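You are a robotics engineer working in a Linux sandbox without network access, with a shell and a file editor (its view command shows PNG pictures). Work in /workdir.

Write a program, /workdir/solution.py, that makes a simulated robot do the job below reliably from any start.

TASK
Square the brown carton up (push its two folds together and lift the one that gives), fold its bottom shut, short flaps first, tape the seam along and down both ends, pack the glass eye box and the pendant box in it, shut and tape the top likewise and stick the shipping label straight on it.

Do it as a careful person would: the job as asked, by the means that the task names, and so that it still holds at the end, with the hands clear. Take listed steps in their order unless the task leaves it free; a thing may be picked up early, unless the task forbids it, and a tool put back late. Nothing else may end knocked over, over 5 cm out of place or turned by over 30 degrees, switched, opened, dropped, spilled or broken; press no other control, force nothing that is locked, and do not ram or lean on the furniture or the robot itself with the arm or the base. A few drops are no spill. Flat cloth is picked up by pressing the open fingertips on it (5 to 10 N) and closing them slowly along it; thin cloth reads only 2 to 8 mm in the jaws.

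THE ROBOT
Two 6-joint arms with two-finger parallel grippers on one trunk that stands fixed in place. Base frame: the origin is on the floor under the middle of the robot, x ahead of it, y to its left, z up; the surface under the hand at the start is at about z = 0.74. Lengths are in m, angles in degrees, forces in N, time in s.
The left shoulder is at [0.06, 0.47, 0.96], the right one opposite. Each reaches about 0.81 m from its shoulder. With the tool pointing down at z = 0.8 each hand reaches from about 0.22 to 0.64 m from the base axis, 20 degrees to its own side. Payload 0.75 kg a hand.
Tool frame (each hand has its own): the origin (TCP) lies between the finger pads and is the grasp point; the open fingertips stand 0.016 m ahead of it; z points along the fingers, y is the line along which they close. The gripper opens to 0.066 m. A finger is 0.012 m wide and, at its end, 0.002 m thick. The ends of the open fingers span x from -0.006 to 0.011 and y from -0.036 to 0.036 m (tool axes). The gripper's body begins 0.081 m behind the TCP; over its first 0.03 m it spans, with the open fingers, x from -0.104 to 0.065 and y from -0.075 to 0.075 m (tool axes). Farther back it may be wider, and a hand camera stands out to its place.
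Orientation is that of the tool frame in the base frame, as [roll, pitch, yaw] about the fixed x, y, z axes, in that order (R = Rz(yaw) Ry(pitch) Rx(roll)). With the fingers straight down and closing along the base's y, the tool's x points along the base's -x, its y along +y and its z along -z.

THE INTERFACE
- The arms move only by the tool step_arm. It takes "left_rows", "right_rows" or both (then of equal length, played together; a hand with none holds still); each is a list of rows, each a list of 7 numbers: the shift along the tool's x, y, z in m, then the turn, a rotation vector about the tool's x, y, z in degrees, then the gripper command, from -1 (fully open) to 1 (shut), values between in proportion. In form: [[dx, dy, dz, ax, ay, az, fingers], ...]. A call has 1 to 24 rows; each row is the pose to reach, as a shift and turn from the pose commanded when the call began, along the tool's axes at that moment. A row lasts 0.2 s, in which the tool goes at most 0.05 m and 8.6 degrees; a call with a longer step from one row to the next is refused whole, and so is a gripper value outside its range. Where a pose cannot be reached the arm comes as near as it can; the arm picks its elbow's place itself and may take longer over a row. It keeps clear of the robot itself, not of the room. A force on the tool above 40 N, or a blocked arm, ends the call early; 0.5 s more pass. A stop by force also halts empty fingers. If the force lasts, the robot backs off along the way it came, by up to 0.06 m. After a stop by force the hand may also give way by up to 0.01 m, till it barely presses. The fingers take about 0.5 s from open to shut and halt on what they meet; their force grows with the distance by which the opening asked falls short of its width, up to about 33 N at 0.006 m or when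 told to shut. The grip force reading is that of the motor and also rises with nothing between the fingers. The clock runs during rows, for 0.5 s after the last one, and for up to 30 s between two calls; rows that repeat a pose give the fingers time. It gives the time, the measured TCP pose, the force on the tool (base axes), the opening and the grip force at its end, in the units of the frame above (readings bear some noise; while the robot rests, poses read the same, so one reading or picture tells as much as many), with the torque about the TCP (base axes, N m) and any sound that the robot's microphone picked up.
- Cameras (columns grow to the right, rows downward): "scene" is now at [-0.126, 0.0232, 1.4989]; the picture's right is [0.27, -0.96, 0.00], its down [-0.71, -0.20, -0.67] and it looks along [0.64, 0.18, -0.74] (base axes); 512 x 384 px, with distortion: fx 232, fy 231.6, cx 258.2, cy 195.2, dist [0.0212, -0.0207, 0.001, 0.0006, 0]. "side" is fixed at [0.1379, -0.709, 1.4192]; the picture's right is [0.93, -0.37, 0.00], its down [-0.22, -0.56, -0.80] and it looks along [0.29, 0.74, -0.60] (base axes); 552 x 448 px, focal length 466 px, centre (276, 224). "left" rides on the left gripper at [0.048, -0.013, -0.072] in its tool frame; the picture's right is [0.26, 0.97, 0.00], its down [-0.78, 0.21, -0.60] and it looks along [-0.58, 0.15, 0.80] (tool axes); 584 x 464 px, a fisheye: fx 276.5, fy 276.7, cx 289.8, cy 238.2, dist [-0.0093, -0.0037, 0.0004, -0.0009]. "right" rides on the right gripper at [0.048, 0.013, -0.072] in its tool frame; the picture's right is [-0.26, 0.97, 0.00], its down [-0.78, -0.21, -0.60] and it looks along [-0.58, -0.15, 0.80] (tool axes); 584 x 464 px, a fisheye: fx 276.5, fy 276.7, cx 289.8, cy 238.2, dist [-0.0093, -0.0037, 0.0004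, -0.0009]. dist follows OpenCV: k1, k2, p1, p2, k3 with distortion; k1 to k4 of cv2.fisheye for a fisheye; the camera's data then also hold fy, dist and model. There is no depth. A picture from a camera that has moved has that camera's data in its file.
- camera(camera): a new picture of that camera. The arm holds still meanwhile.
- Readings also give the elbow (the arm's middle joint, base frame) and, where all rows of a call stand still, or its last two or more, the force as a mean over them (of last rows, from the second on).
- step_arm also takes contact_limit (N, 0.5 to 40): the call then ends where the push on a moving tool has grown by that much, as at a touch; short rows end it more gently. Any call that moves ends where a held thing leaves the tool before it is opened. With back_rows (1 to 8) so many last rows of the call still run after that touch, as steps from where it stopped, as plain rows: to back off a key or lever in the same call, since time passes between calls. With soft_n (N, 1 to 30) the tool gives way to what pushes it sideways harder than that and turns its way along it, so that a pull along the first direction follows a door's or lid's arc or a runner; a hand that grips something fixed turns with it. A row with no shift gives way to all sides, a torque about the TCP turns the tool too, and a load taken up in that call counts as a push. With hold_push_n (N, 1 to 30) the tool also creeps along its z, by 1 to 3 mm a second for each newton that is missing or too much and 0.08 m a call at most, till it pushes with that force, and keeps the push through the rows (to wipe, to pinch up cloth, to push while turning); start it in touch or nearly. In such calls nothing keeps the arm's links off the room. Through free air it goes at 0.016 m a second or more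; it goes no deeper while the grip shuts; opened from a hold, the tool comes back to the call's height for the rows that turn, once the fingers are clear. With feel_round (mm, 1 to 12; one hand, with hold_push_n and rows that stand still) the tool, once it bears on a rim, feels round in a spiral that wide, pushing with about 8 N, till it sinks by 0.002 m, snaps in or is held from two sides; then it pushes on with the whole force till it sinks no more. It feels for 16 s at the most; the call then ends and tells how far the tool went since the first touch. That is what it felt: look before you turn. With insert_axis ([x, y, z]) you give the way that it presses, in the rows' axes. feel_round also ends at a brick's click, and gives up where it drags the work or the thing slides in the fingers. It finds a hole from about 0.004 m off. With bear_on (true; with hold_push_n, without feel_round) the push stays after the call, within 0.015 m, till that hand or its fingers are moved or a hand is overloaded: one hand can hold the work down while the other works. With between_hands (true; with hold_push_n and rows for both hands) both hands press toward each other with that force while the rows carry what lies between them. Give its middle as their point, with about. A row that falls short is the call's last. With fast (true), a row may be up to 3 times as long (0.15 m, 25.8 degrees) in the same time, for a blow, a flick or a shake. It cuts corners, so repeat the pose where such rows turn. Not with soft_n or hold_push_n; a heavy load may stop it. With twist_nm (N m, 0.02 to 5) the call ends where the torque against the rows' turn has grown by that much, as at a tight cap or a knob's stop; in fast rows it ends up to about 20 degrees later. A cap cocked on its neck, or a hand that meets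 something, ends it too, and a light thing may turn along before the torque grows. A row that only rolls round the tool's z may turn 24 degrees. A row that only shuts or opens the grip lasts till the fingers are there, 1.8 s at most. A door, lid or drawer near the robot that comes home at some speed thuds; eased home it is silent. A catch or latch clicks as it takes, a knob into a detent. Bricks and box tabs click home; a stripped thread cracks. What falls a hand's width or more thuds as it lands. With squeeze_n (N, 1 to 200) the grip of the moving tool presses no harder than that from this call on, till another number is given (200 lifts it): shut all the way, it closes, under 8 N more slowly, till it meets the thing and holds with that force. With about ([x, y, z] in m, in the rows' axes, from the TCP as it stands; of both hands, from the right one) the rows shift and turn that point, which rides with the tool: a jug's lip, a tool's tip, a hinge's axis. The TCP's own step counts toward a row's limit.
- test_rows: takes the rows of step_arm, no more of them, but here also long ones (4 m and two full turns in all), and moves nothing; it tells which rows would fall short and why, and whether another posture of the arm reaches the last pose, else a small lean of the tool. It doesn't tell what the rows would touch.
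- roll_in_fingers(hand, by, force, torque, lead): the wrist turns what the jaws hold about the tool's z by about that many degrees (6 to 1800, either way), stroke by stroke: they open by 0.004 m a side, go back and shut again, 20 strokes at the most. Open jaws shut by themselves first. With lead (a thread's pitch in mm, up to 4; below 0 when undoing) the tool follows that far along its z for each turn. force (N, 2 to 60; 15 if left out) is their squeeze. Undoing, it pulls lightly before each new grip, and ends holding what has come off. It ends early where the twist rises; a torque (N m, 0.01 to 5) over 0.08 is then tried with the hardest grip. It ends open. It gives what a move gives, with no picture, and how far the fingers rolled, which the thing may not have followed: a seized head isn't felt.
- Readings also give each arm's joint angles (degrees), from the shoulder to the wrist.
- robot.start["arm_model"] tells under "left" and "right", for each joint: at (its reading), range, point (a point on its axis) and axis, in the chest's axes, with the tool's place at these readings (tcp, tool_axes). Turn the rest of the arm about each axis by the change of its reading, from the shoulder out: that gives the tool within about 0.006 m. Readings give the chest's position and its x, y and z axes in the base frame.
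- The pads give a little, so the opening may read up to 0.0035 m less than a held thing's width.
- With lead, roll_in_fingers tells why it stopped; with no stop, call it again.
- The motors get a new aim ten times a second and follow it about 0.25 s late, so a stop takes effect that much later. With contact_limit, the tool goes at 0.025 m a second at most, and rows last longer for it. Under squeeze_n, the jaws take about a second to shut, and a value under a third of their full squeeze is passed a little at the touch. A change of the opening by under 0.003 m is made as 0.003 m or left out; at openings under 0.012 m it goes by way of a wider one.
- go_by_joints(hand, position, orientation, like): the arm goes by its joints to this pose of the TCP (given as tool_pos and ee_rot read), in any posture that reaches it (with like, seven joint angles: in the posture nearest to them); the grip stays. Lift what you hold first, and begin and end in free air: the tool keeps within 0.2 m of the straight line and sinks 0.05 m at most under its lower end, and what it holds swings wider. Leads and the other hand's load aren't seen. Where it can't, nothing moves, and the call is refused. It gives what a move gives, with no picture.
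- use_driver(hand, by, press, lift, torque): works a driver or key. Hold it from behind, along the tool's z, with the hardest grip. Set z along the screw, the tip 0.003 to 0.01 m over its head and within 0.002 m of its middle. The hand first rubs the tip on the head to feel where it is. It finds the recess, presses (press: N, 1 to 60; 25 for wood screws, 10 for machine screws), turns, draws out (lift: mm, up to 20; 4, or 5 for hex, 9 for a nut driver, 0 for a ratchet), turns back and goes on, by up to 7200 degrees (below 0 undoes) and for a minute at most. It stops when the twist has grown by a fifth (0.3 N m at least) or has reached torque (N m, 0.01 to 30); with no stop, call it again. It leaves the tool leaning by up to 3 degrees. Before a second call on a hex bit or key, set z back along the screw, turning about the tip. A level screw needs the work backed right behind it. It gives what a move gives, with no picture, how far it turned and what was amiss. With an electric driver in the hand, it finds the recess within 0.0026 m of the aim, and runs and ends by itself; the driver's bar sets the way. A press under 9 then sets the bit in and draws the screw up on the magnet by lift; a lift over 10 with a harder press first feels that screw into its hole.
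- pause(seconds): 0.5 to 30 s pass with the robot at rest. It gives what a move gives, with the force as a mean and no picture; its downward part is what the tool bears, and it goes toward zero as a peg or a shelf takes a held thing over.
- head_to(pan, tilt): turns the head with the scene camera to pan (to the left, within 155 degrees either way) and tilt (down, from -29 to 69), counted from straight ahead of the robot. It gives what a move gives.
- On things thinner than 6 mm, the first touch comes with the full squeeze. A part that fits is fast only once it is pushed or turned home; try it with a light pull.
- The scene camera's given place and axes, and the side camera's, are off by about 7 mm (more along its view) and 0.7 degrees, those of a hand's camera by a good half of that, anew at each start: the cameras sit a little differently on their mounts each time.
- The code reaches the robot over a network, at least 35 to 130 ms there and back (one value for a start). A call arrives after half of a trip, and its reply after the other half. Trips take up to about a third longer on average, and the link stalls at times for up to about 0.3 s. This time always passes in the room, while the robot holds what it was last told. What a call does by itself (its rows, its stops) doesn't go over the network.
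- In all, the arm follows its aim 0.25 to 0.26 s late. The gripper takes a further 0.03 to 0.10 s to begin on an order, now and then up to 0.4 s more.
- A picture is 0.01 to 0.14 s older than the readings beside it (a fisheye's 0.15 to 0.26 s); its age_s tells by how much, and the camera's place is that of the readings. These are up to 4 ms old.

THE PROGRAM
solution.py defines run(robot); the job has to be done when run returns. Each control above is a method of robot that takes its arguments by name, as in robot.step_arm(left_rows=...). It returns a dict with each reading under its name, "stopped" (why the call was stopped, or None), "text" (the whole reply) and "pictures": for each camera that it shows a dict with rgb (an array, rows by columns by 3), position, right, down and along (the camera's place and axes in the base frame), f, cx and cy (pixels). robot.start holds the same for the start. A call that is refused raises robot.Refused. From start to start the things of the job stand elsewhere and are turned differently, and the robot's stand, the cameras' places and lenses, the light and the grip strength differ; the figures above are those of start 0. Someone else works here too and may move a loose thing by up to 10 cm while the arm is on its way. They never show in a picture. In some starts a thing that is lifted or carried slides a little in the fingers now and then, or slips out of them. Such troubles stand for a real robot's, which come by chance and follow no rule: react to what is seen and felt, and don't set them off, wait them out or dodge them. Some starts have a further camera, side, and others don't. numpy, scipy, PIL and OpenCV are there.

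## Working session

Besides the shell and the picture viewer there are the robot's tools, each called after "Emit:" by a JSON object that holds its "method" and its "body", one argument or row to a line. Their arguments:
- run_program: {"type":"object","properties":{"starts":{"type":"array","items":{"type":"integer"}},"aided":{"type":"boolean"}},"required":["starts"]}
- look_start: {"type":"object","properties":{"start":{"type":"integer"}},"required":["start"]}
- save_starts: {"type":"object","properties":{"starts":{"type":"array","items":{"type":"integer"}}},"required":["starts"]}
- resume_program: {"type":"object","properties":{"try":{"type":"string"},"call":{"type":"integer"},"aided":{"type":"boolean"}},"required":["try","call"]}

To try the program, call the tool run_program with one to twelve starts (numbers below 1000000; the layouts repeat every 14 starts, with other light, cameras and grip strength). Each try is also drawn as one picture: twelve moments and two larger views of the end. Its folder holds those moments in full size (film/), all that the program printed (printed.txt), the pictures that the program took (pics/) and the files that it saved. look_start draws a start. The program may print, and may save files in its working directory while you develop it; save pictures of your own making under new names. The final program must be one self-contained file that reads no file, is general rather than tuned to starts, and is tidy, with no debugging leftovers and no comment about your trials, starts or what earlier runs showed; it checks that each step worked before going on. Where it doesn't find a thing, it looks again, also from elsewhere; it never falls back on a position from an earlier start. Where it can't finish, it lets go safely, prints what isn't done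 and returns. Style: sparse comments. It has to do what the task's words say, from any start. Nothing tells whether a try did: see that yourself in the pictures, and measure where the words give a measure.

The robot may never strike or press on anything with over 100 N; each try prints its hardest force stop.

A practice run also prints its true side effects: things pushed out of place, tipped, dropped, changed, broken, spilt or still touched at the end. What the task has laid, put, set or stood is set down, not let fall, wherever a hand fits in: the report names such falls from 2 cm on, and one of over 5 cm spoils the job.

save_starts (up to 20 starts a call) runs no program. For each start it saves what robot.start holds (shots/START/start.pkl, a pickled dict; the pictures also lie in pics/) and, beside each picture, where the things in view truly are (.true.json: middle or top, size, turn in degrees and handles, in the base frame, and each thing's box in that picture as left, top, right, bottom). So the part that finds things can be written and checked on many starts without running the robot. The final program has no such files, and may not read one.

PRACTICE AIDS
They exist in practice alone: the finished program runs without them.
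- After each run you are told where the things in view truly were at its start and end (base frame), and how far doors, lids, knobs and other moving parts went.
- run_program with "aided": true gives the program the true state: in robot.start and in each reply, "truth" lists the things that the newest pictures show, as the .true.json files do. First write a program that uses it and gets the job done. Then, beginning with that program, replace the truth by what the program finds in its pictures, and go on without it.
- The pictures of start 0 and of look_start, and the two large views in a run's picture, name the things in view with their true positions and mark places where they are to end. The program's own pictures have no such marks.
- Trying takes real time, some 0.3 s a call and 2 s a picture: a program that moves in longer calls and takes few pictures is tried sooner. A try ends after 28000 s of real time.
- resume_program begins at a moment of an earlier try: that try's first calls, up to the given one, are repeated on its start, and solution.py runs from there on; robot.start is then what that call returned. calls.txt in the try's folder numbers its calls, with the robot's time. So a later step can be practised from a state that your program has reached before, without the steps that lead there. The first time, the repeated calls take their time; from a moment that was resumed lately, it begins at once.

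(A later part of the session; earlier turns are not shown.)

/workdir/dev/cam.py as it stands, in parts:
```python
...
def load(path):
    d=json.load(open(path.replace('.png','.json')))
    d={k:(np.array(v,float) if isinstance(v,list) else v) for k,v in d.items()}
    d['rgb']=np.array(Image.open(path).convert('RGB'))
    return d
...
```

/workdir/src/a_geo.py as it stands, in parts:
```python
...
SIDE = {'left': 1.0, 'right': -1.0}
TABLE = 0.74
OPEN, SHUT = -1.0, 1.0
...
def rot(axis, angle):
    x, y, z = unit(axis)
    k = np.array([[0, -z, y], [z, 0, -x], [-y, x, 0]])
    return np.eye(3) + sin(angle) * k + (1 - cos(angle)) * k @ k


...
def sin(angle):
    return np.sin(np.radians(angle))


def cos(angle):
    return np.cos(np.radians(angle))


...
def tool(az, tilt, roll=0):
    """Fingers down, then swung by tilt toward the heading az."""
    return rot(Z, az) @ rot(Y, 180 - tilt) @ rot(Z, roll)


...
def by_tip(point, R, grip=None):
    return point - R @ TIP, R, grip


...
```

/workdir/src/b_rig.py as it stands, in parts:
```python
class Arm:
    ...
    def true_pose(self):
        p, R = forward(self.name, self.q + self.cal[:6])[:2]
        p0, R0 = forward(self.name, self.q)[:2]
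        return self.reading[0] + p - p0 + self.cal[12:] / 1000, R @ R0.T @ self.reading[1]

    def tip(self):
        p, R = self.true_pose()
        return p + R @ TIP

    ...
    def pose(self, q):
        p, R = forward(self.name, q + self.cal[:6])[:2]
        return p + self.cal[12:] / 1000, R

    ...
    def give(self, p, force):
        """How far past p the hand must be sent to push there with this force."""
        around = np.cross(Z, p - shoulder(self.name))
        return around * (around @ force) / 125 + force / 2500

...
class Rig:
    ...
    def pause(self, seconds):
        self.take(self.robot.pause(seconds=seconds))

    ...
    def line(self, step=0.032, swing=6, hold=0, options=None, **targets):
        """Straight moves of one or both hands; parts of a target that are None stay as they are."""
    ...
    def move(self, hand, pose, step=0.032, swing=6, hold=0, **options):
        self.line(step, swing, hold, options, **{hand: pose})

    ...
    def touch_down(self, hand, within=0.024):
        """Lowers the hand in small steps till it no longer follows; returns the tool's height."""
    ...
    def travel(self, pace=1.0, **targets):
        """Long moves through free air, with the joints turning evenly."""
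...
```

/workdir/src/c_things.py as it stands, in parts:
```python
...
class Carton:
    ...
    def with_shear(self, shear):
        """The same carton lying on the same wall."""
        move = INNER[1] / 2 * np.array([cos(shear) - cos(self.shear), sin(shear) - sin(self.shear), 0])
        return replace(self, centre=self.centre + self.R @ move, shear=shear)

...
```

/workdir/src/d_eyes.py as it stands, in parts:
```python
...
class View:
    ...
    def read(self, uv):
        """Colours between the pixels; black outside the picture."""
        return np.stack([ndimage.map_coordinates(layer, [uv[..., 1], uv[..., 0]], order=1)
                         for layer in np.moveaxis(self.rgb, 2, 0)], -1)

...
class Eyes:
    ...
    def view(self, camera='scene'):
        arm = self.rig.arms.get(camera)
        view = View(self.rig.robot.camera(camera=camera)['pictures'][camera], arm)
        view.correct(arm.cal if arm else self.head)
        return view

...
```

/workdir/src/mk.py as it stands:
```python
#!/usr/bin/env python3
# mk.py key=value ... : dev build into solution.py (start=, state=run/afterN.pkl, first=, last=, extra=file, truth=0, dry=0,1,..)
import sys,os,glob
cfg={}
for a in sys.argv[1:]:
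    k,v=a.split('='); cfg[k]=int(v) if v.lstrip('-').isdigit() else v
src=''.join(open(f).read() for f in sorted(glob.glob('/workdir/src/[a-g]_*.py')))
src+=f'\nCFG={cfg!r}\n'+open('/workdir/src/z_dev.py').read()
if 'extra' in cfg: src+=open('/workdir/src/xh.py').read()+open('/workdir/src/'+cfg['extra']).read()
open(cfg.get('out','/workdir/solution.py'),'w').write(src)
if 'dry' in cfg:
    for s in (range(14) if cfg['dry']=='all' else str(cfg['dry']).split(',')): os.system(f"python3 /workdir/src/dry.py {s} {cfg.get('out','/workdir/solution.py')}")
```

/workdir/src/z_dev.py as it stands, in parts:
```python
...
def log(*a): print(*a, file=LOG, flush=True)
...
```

```bash
cd /workdir; ls runs | tail -12; ls runs/095_start3 | head -30; RUN=runs/095_start3 N=40 W=170 ./lg
```

```text
085_start0
086_start0
087_start0
088_start0
089_start0
090_start0
091_start0
093_start0
094_start0
095_start0
095_start1
095_start3
after0.pkl
calls.txt
film
film.png
log.txt
pics
printed.txt
see005.pkl
see008.pkl
see011.pkl
see014.pkl
see018.pkl
see021.pkl
see024.pkl
see027.pkl
see030.pkl
see035.pkl
see038.pkl
see041.pkl
see045.pkl
see048.pkl
see051.pkl
see054.pkl
see057.pkl
see060.pkl
see073.pkl
see076.pkl
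see078.pkl
see080.pkl
solution.py
runs/095_start3
33 55s r(596,-172,936) e-1,0,-1 r0 F-6,-3,0 w65.9  
36 59s r(428,1,963) e-5,2,-4 r1 F0,1,1 w65.9  
39 62s r(428,-120,960) e0,0,-1 r0 F2,4,-1 w65.9  
43 71s r(359,-63,931) e0,0,1 r0 F-4,-5,-1 w65.9  
46 76s r(446,-139,961) e1,0,-3 r0 F5,2,-1 w65.9  
49 79s r(499,-159,957) e1,-2,-2 r1 F-4,-2,-1 w65.9  
52 83s r(381,15,931) e-2,2,-1 r0 F0,1,-1 w65.9  
55 88s r(600,-119,958) e2,-3,-1 r1 F-8,-4,0 w65.9  
59 96s r(300,-330,1050) e-1,-1,1 r0 F2,2,2 w65.9  
  CAL left [ 0.  -0.2 -0.1  0.8 -0.6 -1.5  0.2 -0.   0.  -1.1 -1.3 -1.5 -0.8  1.8 -0.4]
  CAL right [-1.1 -0.5  0.3  3.4  0.3  1.6  0.2 -0.2 -0.1 -2.1  2.8  3.6  0.5 -2.7 -0.1]
  CAL scene [ 0.2 -0.1 -0.1 -1.3 -0.8 -1.2]
  SEE 60 s q0.68/0.90 Gun (578,-438,769) y10 | e4,2 a1.0
  SEE 60 s q0.75/0.63 Feeder (556,195,740) y-23 | e-3,0 a2.0
  SEE 60 s q0.64/0.83 purple (401,174,740) y-89 | e-1,-2 a2.6
  SEE 60 s q0.69/0.78 teal (307,152,740) y-79 | e0,-2 a1.5
SAVED after0 call 60
STEP 1 square_up
61 118s l(370,76,876) e-2,-2,0 r0 F-3,4,1 w0.0 r(493,-326,885) e2,0,0 r0 F-4,-2,1 w65.9  
62 119s l(370,76,781) e-2,-2,-1 r0 F0,-1,1 w0.0 r(493,-326,790) e1,-1,1 r0 F1,1,1 w65.9  
63 120s l(370,76,764) e-2,-2,-1 r0 F0,0,1 w0.0 r(493,-326,773) e1,0,0 r0 F3,1,2 w65.9  
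64 121s l(370,76,761) e-3,-1,-1 r0 F0,0,2 w0.0  
65 122s l(370,76,758) e-3,-1,-1 r0 F-1,2,7 w0.0  
66 123s l(370,76,755) e-3,-1,2 r0 F-4,5,10 w0.0  
67 124s r(493,-326,770) e0,0,-1 r0 F0,0,2 w65.9  
68 125s r(493,-326,767) e1,-1,0 r0 F-1,0,6 w65.9  
69 126s r(493,-326,764) e1,-1,3 r1 F-5,-2,12 w65.9  
70 127s l(371,73,759) e1,-2,2 r0 F-1,2,0 w0.0 r(492,-324,768) e-1,-2,-1 r0 F3,0,-2 w65.8  
71 128s l(373,64,758) e0,0,0 r0 F-3,4,1 w0.0 r(489,-312,767) e0,0,0 r0 F-2,-1,1 w65.9  
72 130s l(368,56,758) e5,6,-1 r1 F-4,8,2 w0.0 r(484,-296,767) e6,-14,1 r1 F-2,-5,1 w65.9  
  PEEK 73 [0.408, -0.042, 0.742] -76.0 0 sh 2.0
74 131s r(484,-295,780) e5,-14,-2 r1 F2,-6,-3 w65.9  
75 133s l(364,50,759) e9,12,-2 r2 F-5,12,4 w0.0 r(480,-285,780) e12,-24,-1 r2 F4,-8,-2 w65.9  
  PEEK 76 [0.409, -0.041, 0.745] -76.0 2 sh 2.0
77 136s l(365,52,759) e9,11,-2 r2 F-3,7,5 w0.0 r(478,-277,825) e12,-27,0 r1 F1,-9,-1 w65.9  
  PEEK 78 [0.408, -0.041, 0.757] -76.0 8 sh 2.0
79 139s l(379,23,761) e8,15,-3 r2 F-2,10,7 w0.0 r(485,-298,886) e8,-20,0 r1 F1,-6,-1 w65.9  
  PEEK 80 [0.42, -0.065, 0.775] -77.0 17 sh 2.1
81 142s l(393,25,759) e0,0,0 r0 F-4,6,8 w0.0 r(497,-325,910) e0,0,0 r0 F0,0,1 w65.9  stopped in row 8 (left hand): the force on the tool passed its limit at 49 N (the rea
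ERROR Trouble('stopped in row 8 (left hand): the force on the tool passed its limit at 49 N (the readings are from after the stop); the commanded pose is now the measured
```

```bash
cd /workdir; cat src/xh.py src/x1.py; grep -A22 'STEP 1 ' runs/095_start0/log.txt | cut -c1-130 | tail -13;  grep -A24 'STEP 1 ' runs/095_start1/log.txt | cut -c1-130 | tail -13; ls -l --time-style=full-iso runs/095_start0/after0.pkl runs/095_start0/after34.pkl runs/095_start1/after0.pkl runs/095_start3/after0.pkl runs/095_start0/see005.pkl
```

```text
def helpers(job):
    rig=job.rig; off=np.zeros(3)
    def pose(u,w,dip):
        p,R,g=job.roller(u,w,dip); return p+job.carton.R@off,R,g
    def go(u,w,dip,tag='',step=0.012,look=True,fix=0):
        rig.move('right',pose(u,w,dip),step=step,swing=2.5)
        if look:
            t=gun_log(job,tag)
            if fix and t is not None: off[:]+=fix*(np.array([u,0,w])-t)
    return go,off,pose,HALF_LONG+CARD/2+ROLLER,ROLLER+CARD/2
def lab(job,tag,cam='scene'):
    job.eyes.snap(cam); r=job.rig.robot; t=r.T['shipping label']; c=job.carton
    p,R=job.rig.left.true_pose()
    log('  LAB',r.n,tag,'in carton',np.round(c.R.T@(t['centre']-c.at(0,0,0))*1000),t['size'],t['yaw'],t['tilt'],t['foot_top_z'],'carton',r.T['brown carton']['centre'],r.T['brown carton']['yaw'])
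def extra(job):
    rig=job.rig; c=job.carton; V=-0.04
    def g(h,tilt,grip=SHUT,back=0): return c.at(0.057-np.sqrt(0.114**2-min(h,0.06)**2)-back,V,h+0.002),c.R@tool(0,tilt,-90),grip
    def pr(u,v,h,grip=OPEN): return by_tip(c.at(u,v,h),c.R@tool(90,8),grip)
    rig.move('left',(rig.left.p+0.06*Z,)); rig.travel(left=g(0.13,73)); rig.settle('left',g(0.07,73)); lab(job,'over')
    rig.play({'left':[g(h,73) for h in np.linspace(0.07,0.04,7)]}); lab(job,'40')
    rig.play({'left':[g(h,np.interp(h,(0.008,0.04),(62,73))) for h in np.linspace(0.04,0.01,8)]}); lab(job,'10')
    rig.travel(right=pr(0.03,V,0.06,jaws(0.03))); rig.move('right',pr(0.025,V,0.015,jaws(0.03))); rig.press('right',pr(0.025,V,-0.003,jaws(0.03)),0.007); lab(job,'pressed'); lab(job,'pressed','right')
    rig.grip(left=jaws(0.014)); lab(job,'open')
    rig.move('left',g(0.014,62,jaws(0.014),0.02),step=0.004); lab(job,'back'); rig.move('left',g(0.03,62,jaws(0.014),0.06),step=0.008); lab(job,'back'); lab(job,'back','right')
    rig.move('left',g(0.12,62,jaws(0.014),0.12))
    rig.move('right',pr(0.025,V,0.015,jaws(0.03))); lab(job,'free'); rig.move('right',pr(0.0,V,0.08)); lab(job,'free','right')
    pickle.dump(dict(state(job),step=99),open('laid.pkl','wb')); log('SAVED laid',rig.robot.n)
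70 133s r(432,-321,764) e0,-3,1 r0 F-3,-2,10 w65.9  
71 134s r(432,-321,761) e0,-3,4 r0 F-9,-5,23 w65.9  
72 135s l(407,95,759) e2,-3,5 r0 F-1,2,-1 w0.0 r(432,-319,766) e-1,0,0 r0 F-2,-1,-2 w65.9  
73 137s l(407,85,758) e2,0,2 r0 F-2,3,1 w0.0 r(432,-307,765) e1,-1,1 r0 F-2,-1,1 w65.9  
74 138s l(397,73,758) e9,9,1 r1 F-4,8,3 w0.0 r(428,-295,765) e5,-10,1 r0 F-3,-6,2 w65.9  
  PEEK 75 [0.412, -0.028, 0.742] -90.0 0 sh 2.0
76 140s r(428,-294,778) e4,-10,-2 r1 F-1,-7,-4 w65.9  
77 142s l(391,65,759) e16,17,0 r2 F-4,14,5 w0.0 r(425,-286,778) e7,-18,-1 r1 F-2,-10,-1 w65.9  
  PEEK 78 [0.412, -0.028, 0.742] -90.0 0 sh 5.7
79 145s l(392,66,759) e15,16,0 r2 F2,5,5 w0.0 r(426,-278,823) e7,-16,0 r1 F0,-7,-2 w65.9  
  PEEK 80 [0.412, -0.028, 0.742] -90.0 0 sh 20.3
81 148s l(401,41,761) e6,11,-2 r1 F4,-1,-3 w0.0 r(430,-295,884) e3,-6,0 r0 F0,-3,-3 w65.9  
  PEEK 82 [0.412, -0.06, 0.749] -90.0 3 sh 33.9
72 133s l(378,109,759) e0,-2,2 r0 F-1,0,-1 w0.0 r(417,-305,766) e-2,-1,-1 r0 F0,0,-3 w66.1  
73 135s l(379,99,758) e0,-1,0 r0 F-3,4,0 w0.0 r(416,-293,765) e2,0,1 r0 F-2,-2,0 w66.1  
74 136s l(370,88,758) e7,9,-1 r1 F-3,9,2 w0.0 r(412,-281,765) e5,-10,0 r0 F-1,-7,2 w66.1  
  PEEK 75 [0.39, -0.008, 0.742] -88.0 0 sh 2.0
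76 138s r(412,-280,778) e4,-10,-2 r1 F0,-6,-3 w66.1  
77 139s l(365,81,759) e13,16,-2 r2 F-3,12,3 w0.0 r(409,-273,778) e7,-17,-1 r1 F-1,-10,-1 w66.1  
  PEEK 78 [0.391, -0.008, 0.745] -88.0 2 sh 2.0
79 142s l(366,83,759) e12,15,-2 r2 F1,7,4 w0.0 r(409,-265,823) e8,-21,-3 r1 F0,-10,-3 w66.1  
  PEEK 80 [0.391, -0.007, 0.756] -88.0 8 sh 2.0
81 146s l(375,56,761) e14,18,-2 r2 F2,8,-3 w0.0 r(414,-281,884) e7,-16,1 r1 F0,-8,0 w66.1  
  PEEK 82 [0.4, -0.03, 0.775] -90.0 17 sh 2.1
83 150s l(378,13,762) e4,7,-4 r1 F0,3,1 w0.0 r(414,-276,925) e3,-4,1 r0 F0,-2,-2 w66.1  
  PEEK 84 [0.394, -0.093, 0.745] -90.0 1 sh 62.2
-rw-r--r-- 1 agent agent   6982 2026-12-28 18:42:53.630870818 +0000 runs/095_start0/after0.pkl
-rw-r--r-- 1 agent agent   6944 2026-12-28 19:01:37.007595169 +0000 runs/095_start0/after34.pkl
-rw-r--r-- 1 agent agent 595120 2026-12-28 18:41:24.161809320 +0000 runs/095_start0/see005.pkl
-rw-r--r-- 1 agent agent   6219 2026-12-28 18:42:50.739360460 +0000 runs/095_start1/after0.pkl
-rw-r--r-- 1 agent agent   6176 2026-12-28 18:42:48.420556648 +0000 runs/095_start3/after0.pkl
```

```bash
cd /workdir/src; cat > x1.py <<'EOF'
def extra(job):
    rig, carton = job.rig, job.carton; r=rig.robot
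    Q, foot = rot(Z, carton.az), carton.with_shear(90).centre
    foot[2] = TABLE
    ground = dict.fromkeys(SIDE, 0.0)
    def left(u, z, push=0.0, tilt=25):
        p = foot + Q @ [u, -0.008, z + ground['left']]
        return by_tip(p + rig.left.give(p, push * Q[:, 0]), Q @ tool(0, tilt), SHUT)
    def right(u, z, push=0.0):
        p, R = foot + Q @ [u, -0.008, z + ground['right']], Q @ rot(Z, 30) @ rot(X, 17) @ tool(180, 0)
        return p + rig.right.give(p, -push * Q[:, 0]) - R @ [-0.0035, 0.033, 0.016], R, OPEN
    def sh(tag):
        if r.dry: return 2
        job.eyes.view(); t=r.T; s=t['brown carton left wall']['now']
        a,b=rig.left.tip(),rig.right.true_pose(); b=b[0]+b[1]@[-0.0035,0.033,0.016]
        log('  EXP',tag,'tilt',t['brown carton']['tilt'],'sh',s,'L',np.round(Q.T@(a-foot)*1000-[0,0,ground['left']*1000],1),'R',np.round(Q.T@(b-foot)*1000-[0,0,ground['right']*1000],1)); return s
    rig.travel(left=left(-0.125, 0.12,tilt=8), right=right(0.305, 0.12))
    rig.line(left=left(-0.12, 0.025,tilt=8), right=right(0.305, 0.025))
    rig.line(step=0.008, left=left(-0.117, 0.008,tilt=16), right=right(0.305, 0.008))
    ground = {hand: rig.touch_down(hand) - pose[0][2] for hand, pose in (('left', left(0,0,0,16)), ('right', right(0,0)))}
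    log(ground)
    for tilt,z in ((8,0.001),(16,0.001),(16,0.003),(22,0.001),(22,0.003),(22,0.0045)):
        rig.line(step=0.008, left=left(-0.118, z+0.001,0,tilt), right=right(0.303, 0.001))
        rig.line(step=0.004, left=left(-0.1125, z,0,tilt), right=right(0.291, 0))
        rig.line(step=0.004, left=left(-0.1125, z, 9,tilt), right=right(0.291, 0, 9))
        rig.move('right', right(0.29, 0.016, 9), step=0.003)
        for F in (12,16,20,25):
            rig.line(step=0.003, hold=2, left=left(-0.1125, z, F,tilt), right=right(0.29, 0.016, F))
            s=sh(f'{tilt} {z} F{F}')
            if s>4: break
        rig.line(step=0.004, left=left(-0.1125, z, 6,tilt), right=right(0.291, 0, 6))
        rig.line(step=0.004, left=left(-0.118, z+0.001,0,tilt), right=right(0.303, 0.001))
        if sh('rest')>2.3:
            rig.move('right',right(0.303,0.04)); rig.move('right',right(0.15,0.04)); rig.move('right',right(0.15,0.006),step=0.005); rig.pause(5)
            rig.move('right',right(0.15,0.04)); rig.move('right',right(0.305,0.04)); sh('flattened')
EOF
python3 mk.py state=095_start3/after0.pkl first=1 last=0 extra=x1.py dry=3
```

```text
[3] calls 125 t 145 
  : R table=-8@74, L glass eye box=-6@64, L table=-10@64, L pendant box=-4@64
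```

```bash
cd /workdir/src; python3 mk.py state=095_start1/after0.pkl first=1 last=0 extra=x1.py dry=1; grep SAVED ../runs/095_start1/log.txt | head -2; for s in 0 1 2 3 4 5 6 7 8 9 10 11 12 13; do python3 - <<EOF
import json,glob,numpy as np
T={}
for f in glob.glob('/workdir/shots/$s/pics/*.true.json'):
    for t in json.load(open(f))['things']: T[t['name']]=t
G=json.load(open('/workdir/src/guns.json')).get('$s')
c=T['brown carton']; a=np.radians(c['yaw']); Q=np.array([[np.cos(a),-np.sin(a)],[np.sin(a),np.cos(a)]])
def loc(p,y): 
    q=Q.T@(np.array(p[:2])-c['centre'][:2])*1000; return f"({q[0]:.0f},{q[1]:.0f}) {(y-c['yaw']+90)%180-90:.0f}"
print($s,c['centre'][:2],c['yaw'],*[n[:3]+loc(T[n]['centre'],T[n]['yaw']) for n in('glass eye box','pendant box','shipping label')],'gun',loc(G,G[2]) if G else None)
EOF
done
```

```text
[1] calls 125 t 136 
  : L table=-9@64, R table=-6@74
SAVED after0 call 60
SAVED after1 call 93
0 [0.412, -0.028] -90.0 gla(-184,-115) 38 pen(-234,-10) 4 shi(-208,98) 0 gun (397,65) -80
1 [0.39, -0.009] -88.0 gla(-269,-68) 15 pen(-279,43) 0 shi(-177,195) 14 gun (380,181) 87
2 [0.308, 0.085] -88.0 gla(-243,-46) 0 pen(-223,61) -14 shi(-202,207) -26 gun (399,96) -88
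3 [0.408, -0.042] -76.0 gla(-215,-51) -5 pen(-213,47) -16 shi(-193,204) -39 gun (425,73) 86
4 [0.392, -0.062] -97.0 gla(-283,-112) 15 pen(-225,-13) -8 shi(-240,110) -1 gun (348,142) -77
5 [0.437, -0.006] -107.0 gla(-154,-197) 17 pen(-244,-65) -22 shi(-252,67) 32 gun (301,181) -40
6 [0.439, -0.04] -80.0 gla(-277,-91) -5 pen(-257,-12) -9 shi(-209,95) -30 gun (359,28) -86
7 [0.412, -0.028] -90.0 gla(-232,-132) -1 pen(-265,-26) 24 shi(-208,98) 0 gun (396,65) -80
8 [0.412, -0.028] -90.0 gla(-287,-99) -1 pen(-208,-12) -3 shi(-208,98) 0 gun (396,65) -79
9 [0.362, -0.028] -90.0 gla(-296,-102) 15 pen(-181,-64) 74 shi(-208,98) 0 gun (397,63) -80
10 [0.446, -0.042] -91.0 gla(-216,-88) 5 pen(-222,0) -2 shi(-224,110) 1 gun (380,87) -79
11 [0.502, -0.06] -90.0 gla(-263,-161) -26 pen(-232,-62) -8 shi(-278,31) 0 gun (348,90) 88
12 [0.412, -0.028] -90.0 gla(-191,-122) -14 pen(-208,-12) -3 shi(-208,98) 0 gun (396,65) -80
13 [0.362, 0.072] -90.0 gla(-203,-100) 4 pen(-228,-13) -4 shi(-208,98) 0 gun (396,62) -80
```

Emit:
{"method": "resume_program", "body": {
  "try": "095_start1",
  "call": 60,
  "aided": true
}}

```text
start 1: the program ran to its end; ended at 216 s after 88 calls; force stops 0; side effects: none; picture: runs/096_start1/film.png
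truly, at the start (base frame, m): brown carton middle [0.39, -0.009, 0.742], turned -88.0 degrees; glass eye box middle [0.313, 0.257, 0.765], turned 107.0 degrees; brown carton inside top [0.352, -0.01, 0.836], turned -88.0 degrees; pendant box middle [0.423, 0.271, 0.76], turned -88.0 degrees; shipping label middle [0.579, 0.175, 0.815], turned -74.0 degrees; brown carton left bottom flap middle [0.303, 0.001, 0.749], turned to 0.0 degrees (shut 90.0, open 0.0); brown carton front bottom flap middle [0.299, -0.012, 0.742], turned to 0.0 degrees (shut 90.0, open 0.0); brown carton left wall middle [0.389, 0.004, 0.749], turned to 2.0 degrees (shut 90.0, open 0.0); brown carton back bottom flap middle [0.306, -0.197, 0.752], turned to 0.0 degrees (shut 90.0, open 0.0); brown carton back wall middle [0.396, -0.193, 0.752], turned to 178.0 degrees (shut 90.0, open 0.0); brown carton left top flap middle [0.475, 0.007, 0.749], turned to 0.0 degrees (shut 90.0, open 0.0); brown carton front top flap middle [0.48, -0.005, 0.742], turned to 0.0 degrees (shut 90.0, open 0.0); brown carton back top flap middle [0.486, -0.19, 0.752], turned to 0.0 degrees (shut 90.0, open 0.0); label feeder middle [0.604, 0.182, 0.777], turned -74.0 degrees
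truly, at the end (base frame, m): brown carton middle [0.377, -0.005, 0.742], turned -89.0 degrees; glass eye box middle [0.313, 0.257, 0.765], turned 107.0 degrees; brown carton inside top [0.34, -0.006, 0.836], turned -89.0 degrees; pendant box middle [0.423, 0.271, 0.76], turned -88.0 degrees; shipping label middle [0.579, 0.175, 0.815], turned -74.0 degrees; brown carton left wall middle [0.377, 0.008, 0.749], turned to 2.0 degrees (shut 90.0, open 0.0); brown carton right wall middle [0.38, -0.203, 0.745], turned to 2.0 degrees (shut 90.0, open 0.0); brown carton right top flap middle [0.466, -0.202, 0.745], turned to -0.0 degrees (shut 90.0, open 0.0); brown carton back wall middle [0.379, -0.19, 0.752], turned to 178.0 degrees (shut 90.0, open 0.0); brown carton back top flap middle [0.47, -0.189, 0.752], turned to 0.0 degrees (shut 90.0, open 0.0); brown carton left bottom flap middle [0.291, 0.006, 0.749], turned to 0.0 degrees (shut 90.0, open 0.0); brown carton left top flap middle [0.463, 0.009, 0.749], turned to 0.0 degrees (shut 90.0, open 0.0); brown carton front bottom flap middle [0.287, -0.006, 0.742], turned to 0.0 degrees (shut 90.0, open 0.0); brown carton front top flap middle [0.467, -0.004, 0.742], turned to 0.0 degrees (shut 90.0, open 0.0); brown carton right bottom flap middle [0.293, -0.204, 0.745], turned to -0.0 degrees (shut 90.0, open 0.0); brown carton back bottom flap middle [0.289, -0.191, 0.752], turned to 0.0 degrees (shut 90.0, open 0.0)
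truly, parts that move: brown carton left bottom flap turns from 90 (shut) to 0 (open) degrees: 0 at the start, 0 to 0 on the way, 0 at the end; brown carton front bottom flap turns from 90 (shut) to 0 (open) degrees: 0 at the start, 0 to 0 on the way, 0 at the end; brown carton left wall turns from 90 (shut) to 0 (open) degrees: 2 at the start, 2 to 6.6 on the way, 2 at the end; brown carton back bottom flap turns from 90 (shut) to 0 (open) degrees: 0 at the start, 0 to 0 on the way, 0 at the end; brown carton back wall turns from 90 (shut) to 0 (open) degrees: 178 at the start, 173.4 to 178 on the way, 178 at the end; brown carton left top flap turns from 90 (shut) to 0 (open) degrees: 0 at the start, 0 to 0 on the way, 0 at the end; brown carton front top flap turns from 90 (shut) to 0 (open) degrees: 0 at the start, 0 to 0 on the way, 0 at the end; brown carton back top flap turns from 90 (shut) to 0 (open) degrees: 0 at the start, 0 to 0 on the way, 0 at the end
```

```bash
cd /workdir; N=60 W=150 ./lg 'EXP|ERROR|left'
```

```text
/workdir/runs/096_start1/
{'left': np.float64(0.0019961201739956413), 'right': np.float64(-0.0002811042673411812)}
  EXP 8 0.001 F12 tilt 2 sh 2.0 L [-110.4   -8.8    0.6] R [288.8  -7.8  15.1]
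  EXP 8 0.001 F16 tilt 0 sh 6.6 L [-110.3   -8.6    0.5] R [288.1  -7.   15.6]
  EXP rest tilt 0 sh 2.0 L [-117.5   -7.9    0.8] R [302.7  -8.3   0.2]
  EXP 16 0.001 F12 tilt 2 sh 2.0 L [-110.5   -8.2   -0. ] R [288.7  -7.8  14.4]
  EXP 16 0.001 F16 tilt 0 sh 6.2 L [-110.1   -7.8   -0.2] R [288.2  -7.6  14.7]
  EXP rest tilt 0 sh 2.0 L [-117.6   -8.    -0.1] R [303.1  -6.8   0.6]
  EXP 16 0.003 F12 tilt 2 sh 2.0 L [-109.4   -8.     3.6] R [288.9  -7.6  15.4]
  EXP 16 0.003 F16 tilt 2 sh 2.0 L [-109.4   -7.9    3.4] R [289.   -7.6  15.9]
  EXP 16 0.003 F20 tilt 2 sh 2.0 L [-109.4   -7.8    3.3] R [289.1  -7.2  15.6]
  EXP 16 0.003 F25 tilt 2 sh 2.1 L [-109.    -7.5    3.2] R [289.4  -9.3  12.6]
  EXP rest tilt 0 sh 2.0 L [-118.1   -8.1    1.7] R [302.5  -8.4   0.2]
  EXP 22 0.001 F12 tilt 2 sh 2.0 L [-110.1   -5.8    0.6] R [288.8  -8.   14.7]
  EXP 22 0.001 F16 tilt 0 sh 6.3 L [-109.8   -5.6    0.5] R [288.4  -7.6  15. ]
  EXP rest tilt 0 sh 2.0 L [-117.7   -8.5    0.8] R [302.1  -8.1   0.3]
  EXP 22 0.003 F12 tilt 2 sh 2.0 L [-108.3   -7.4    3.7] R [288.3  -7.8  14.8]
  EXP 22 0.003 F16 tilt 2 sh 2.0 L [-108.1   -7.3    3.7] R [288.5  -7.1  15. ]
  EXP 22 0.003 F20 tilt 2 sh 2.0 L [-108.1   -7.     3.6] R [288.7  -9.2  13.7]
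  EXP 22 0.003 F25 tilt 2 sh 2.1 L [-108.    -6.7    3.5] R [289.1  -9.6  12.1]
  EXP rest tilt 0 sh 2.0 L [-118.    -8.3    2.7] R [303.   -7.7   1. ]
  EXP 22 0.0045 F12 tilt 2 sh 2.0 L [-105.5  -10.3    4.8] R [288.8  -7.7  15.1]
  EXP 22 0.0045 F16 tilt 2 sh 2.0 L [-105.5  -10.2    4.7] R [288.9  -7.3  15.3]
  EXP 22 0.0045 F20 tilt 2 sh 2.0 L [-105.5   -9.9    4.7] R [289.   -6.9  15.2]
  EXP 22 0.0045 F25 tilt 2 sh 2.0 L [-105.3   -9.6    4.6] R [289.3  -8.9  12.5]
  EXP rest tilt 0 sh 2.0 L [-118.1   -8.6    4.2] R [303.6  -7.    0.9]
```

```bash
cd /workdir/src
python3 - <<'EOF'
s=open('x1.py').read()
s=s.replace("((8,0.001),(16,0.001),(16,0.003),(22,0.001),(22,0.003),(22,0.0045))","((8,-0.002),(8,0.001),(4,-0.002),(12,-0.002))").replace("tilt=16)","tilt=8)").replace("left(0,0,0,16)","left(0,0,0,8)").replace("(12,16,20,25)","(13,16,19,22,26,30)")
open('x1.py','w').write(s)
EOF
python3 mk.py state=095_start3/after0.pkl first=1 last=0 extra=x1.py dry=3
```

```text
[3] calls 113 t 124 
  : R table=-8@88, L table=-10@66, L glass eye box=0@66, L pendant box=3@66
```

Emit:
{"method": "resume_program", "body": {
  "try": "095_start3",
  "call": 60,
  "aided": true
}}

```text
start 3: the program ran to its end; ended at 181 s after 60 calls; force stops 0; side effects: none; picture: runs/097_start3/film.png
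truly, at the start (base frame, m): brown carton middle [0.408, -0.042, 0.742], turned -76.0 degrees; glass eye box middle [0.307, 0.154, 0.765], turned -81.0 degrees; brown carton inside top [0.372, -0.051, 0.836], turned -76.0 degrees; pendant box middle [0.402, 0.176, 0.76], turned -92.0 degrees; shipping label middle [0.559, 0.195, 0.815], turned -115.0 degrees; label feeder middle [0.583, 0.184, 0.777], turned -115.0 degrees; brown carton left bottom flap middle [0.321, -0.05, 0.749], turned to 0.0 degrees (shut 90.0, open 0.0); brown carton front bottom flap middle [0.32, -0.063, 0.742], turned to 0.0 degrees (shut 90.0, open 0.0); brown carton left wall middle [0.405, -0.03, 0.749], turned to 2.0 degrees (shut 90.0, open 0.0); brown carton back bottom flap middle [0.364, -0.243, 0.752], turned to 0.0 degrees (shut 90.0, open 0.0); brown carton back wall middle [0.451, -0.222, 0.752], turned to 178.0 degrees (shut 90.0, open 0.0); brown carton left top flap middle [0.489, -0.01, 0.749], turned to 0.0 degrees (shut 90.0, open 0.0); brown carton front top flap middle [0.495, -0.021, 0.742], turned to 0.0 degrees (shut 90.0, open 0.0); brown carton back top flap middle [0.539, -0.201, 0.752], turned to 0.0 degrees (shut 90.0, open 0.0)
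truly, at the end (base frame, m): brown carton middle [0.414, -0.04, 0.742], turned -76.0 degrees; glass eye box middle [0.307, 0.154, 0.765], turned -81.0 degrees; brown carton inside top [0.378, -0.049, 0.836], turned -76.0 degrees; pendant box middle [0.402, 0.176, 0.76], turned -92.0 degrees; shipping label middle [0.559, 0.195, 0.815], turned -115.0 degrees; brown carton right wall middle [0.462, -0.232, 0.745], turned to 2.0 degrees (shut 90.0, open 0.0); brown carton back wall middle [0.459, -0.22, 0.752], turned to 178.0 degrees (shut 90.0, open 0.0); brown carton left wall middle [0.411, -0.028, 0.749], turned to 2.0 degrees (shut 90.0, open 0.0); brown carton right top flap middle [0.545, -0.211, 0.745], turned to -0.0 degrees (shut 90.0, open 0.0); brown carton left bottom flap middle [0.327, -0.049, 0.749], turned to 0.0 degrees (shut 90.0, open 0.0); brown carton back top flap middle [0.546, -0.198, 0.752], turned to -0.0 degrees (shut 90.0, open 0.0); brown carton right bottom flap middle [0.378, -0.253, 0.745], turned to -0.0 degrees (shut 90.0, open 0.0); brown carton front bottom flap middle [0.327, -0.062, 0.742], turned to 0.0 degrees (shut 90.0, open 0.0); brown carton back bottom flap middle [0.371, -0.241, 0.752], turned to -0.0 degrees (shut 90.0, open 0.0); brown carton left top flap middle [0.495, -0.007, 0.749], turned to -0.0 degrees (shut 90.0, open 0.0); brown carton front top flap middle [0.501, -0.018, 0.742], turned to 0.0 degrees (shut 90.0, open 0.0)
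truly, parts that move: brown carton left bottom flap turns from 90 (shut) to 0 (open) degrees: 0 at the start, 0 to 0 on the way, 0 at the end; brown carton front bottom flap turns from 90 (shut) to 0 (open) degrees: 0 at the start, 0 to 0 on the way, 0 at the end; brown carton left wall turns from 90 (shut) to 0 (open) degrees: 2 at the start, 2 to 7.5 on the way, 2 at the end; brown carton back bottom flap turns from 90 (shut) to 0 (open) degrees: 0 at the start, 0 to 0 on the way, -0 at the end; brown carton back wall turns from 90 (shut) to 0 (open) degrees: 178 at the start, 172.5 to 178 on the way, 178 at the end; brown carton left top flap turns from 90 (shut) to 0 (open) degrees: 0 at the start, 0 to 0 on the way, -0 at the end; brown carton front top flap turns from 90 (shut) to 0 (open) degrees: 0 at the start, 0 to 0 on the way, 0 at the end; brown carton back top flap turns from 90 (shut) to 0 (open) degrees: 0 at the start, 0 to 0 on the way, -0 at the end
```

```bash
cd /workdir; N=60 W=150 ./lg 'EXP|ERROR|left'
```

```text
/workdir/runs/097_start3/
{'left': np.float64(0.0011167411483113954), 'right': np.float64(0.0019321307006554544)}
  EXP 8 -0.002 F13 tilt 2 sh 2.0 L [-109.1   -5.1   -0. ] R [290.4  -5.8  15.3]
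  EXP 8 -0.002 F16 tilt 2 sh 2.0 L [-109.    -5.1   -0. ] R [290.4  -3.4  15.9]
  EXP 8 -0.002 F19 tilt 0 sh 6.8 L [-109.    -5.    -0.1] R [289.9  -2.1  16. ]
  EXP rest tilt 0 sh 2.0 L [-115.    -9.4    0.1] R [294.6 -11.4   0.3]
  EXP 8 0.001 F13 tilt 2 sh 2.0 L [-109.8  -10.2   -0. ] R [289.9  -6.3  15.7]
  EXP 8 0.001 F16 tilt 2 sh 2.0 L [-109.9   -9.7   -0.1] R [289.5  -4.8  16.4]
  EXP 8 0.001 F19 tilt 0 sh 7.1 L [-109.9   -9.7   -0.1] R [289.2  -3.6  16.6]
  EXP rest tilt 0 sh 2.0 L [-117.4   -9.2    0.1] R [292.3 -11.5   0.2]
  EXP 4 -0.002 F13 tilt 2 sh 2.0 L [-109.8   -6.6   -0.5] R [290.5  -4.7  16.8]
  EXP 4 -0.002 F16 tilt 2 sh 2.0 L [-109.8   -6.6   -0.5] R [290.4  -3.6  17.1]
  EXP 4 -0.002 F19 tilt 3 sh 2.0 L [-109.7   -6.6   -0.5] R [290.6  -2.3  17.5]
  EXP 4 -0.002 F22 tilt 0 sh 7.5 L [-109.7   -6.5   -0.5] R [290.1  -1.   17.6]
  EXP rest tilt 0 sh 2.0 L [-116.3   -9.4   -0.4] R [294.1 -11.    0.3]
  EXP 12 -0.002 F13 tilt 1 sh 5.3 L [-109.1   -5.7    0.5] R [290.2  -4.2  17.2]
  EXP rest tilt 0 sh 2.0 L [-115.1   -9.6    0.5] R [294.3  -8.8   0.5]
```

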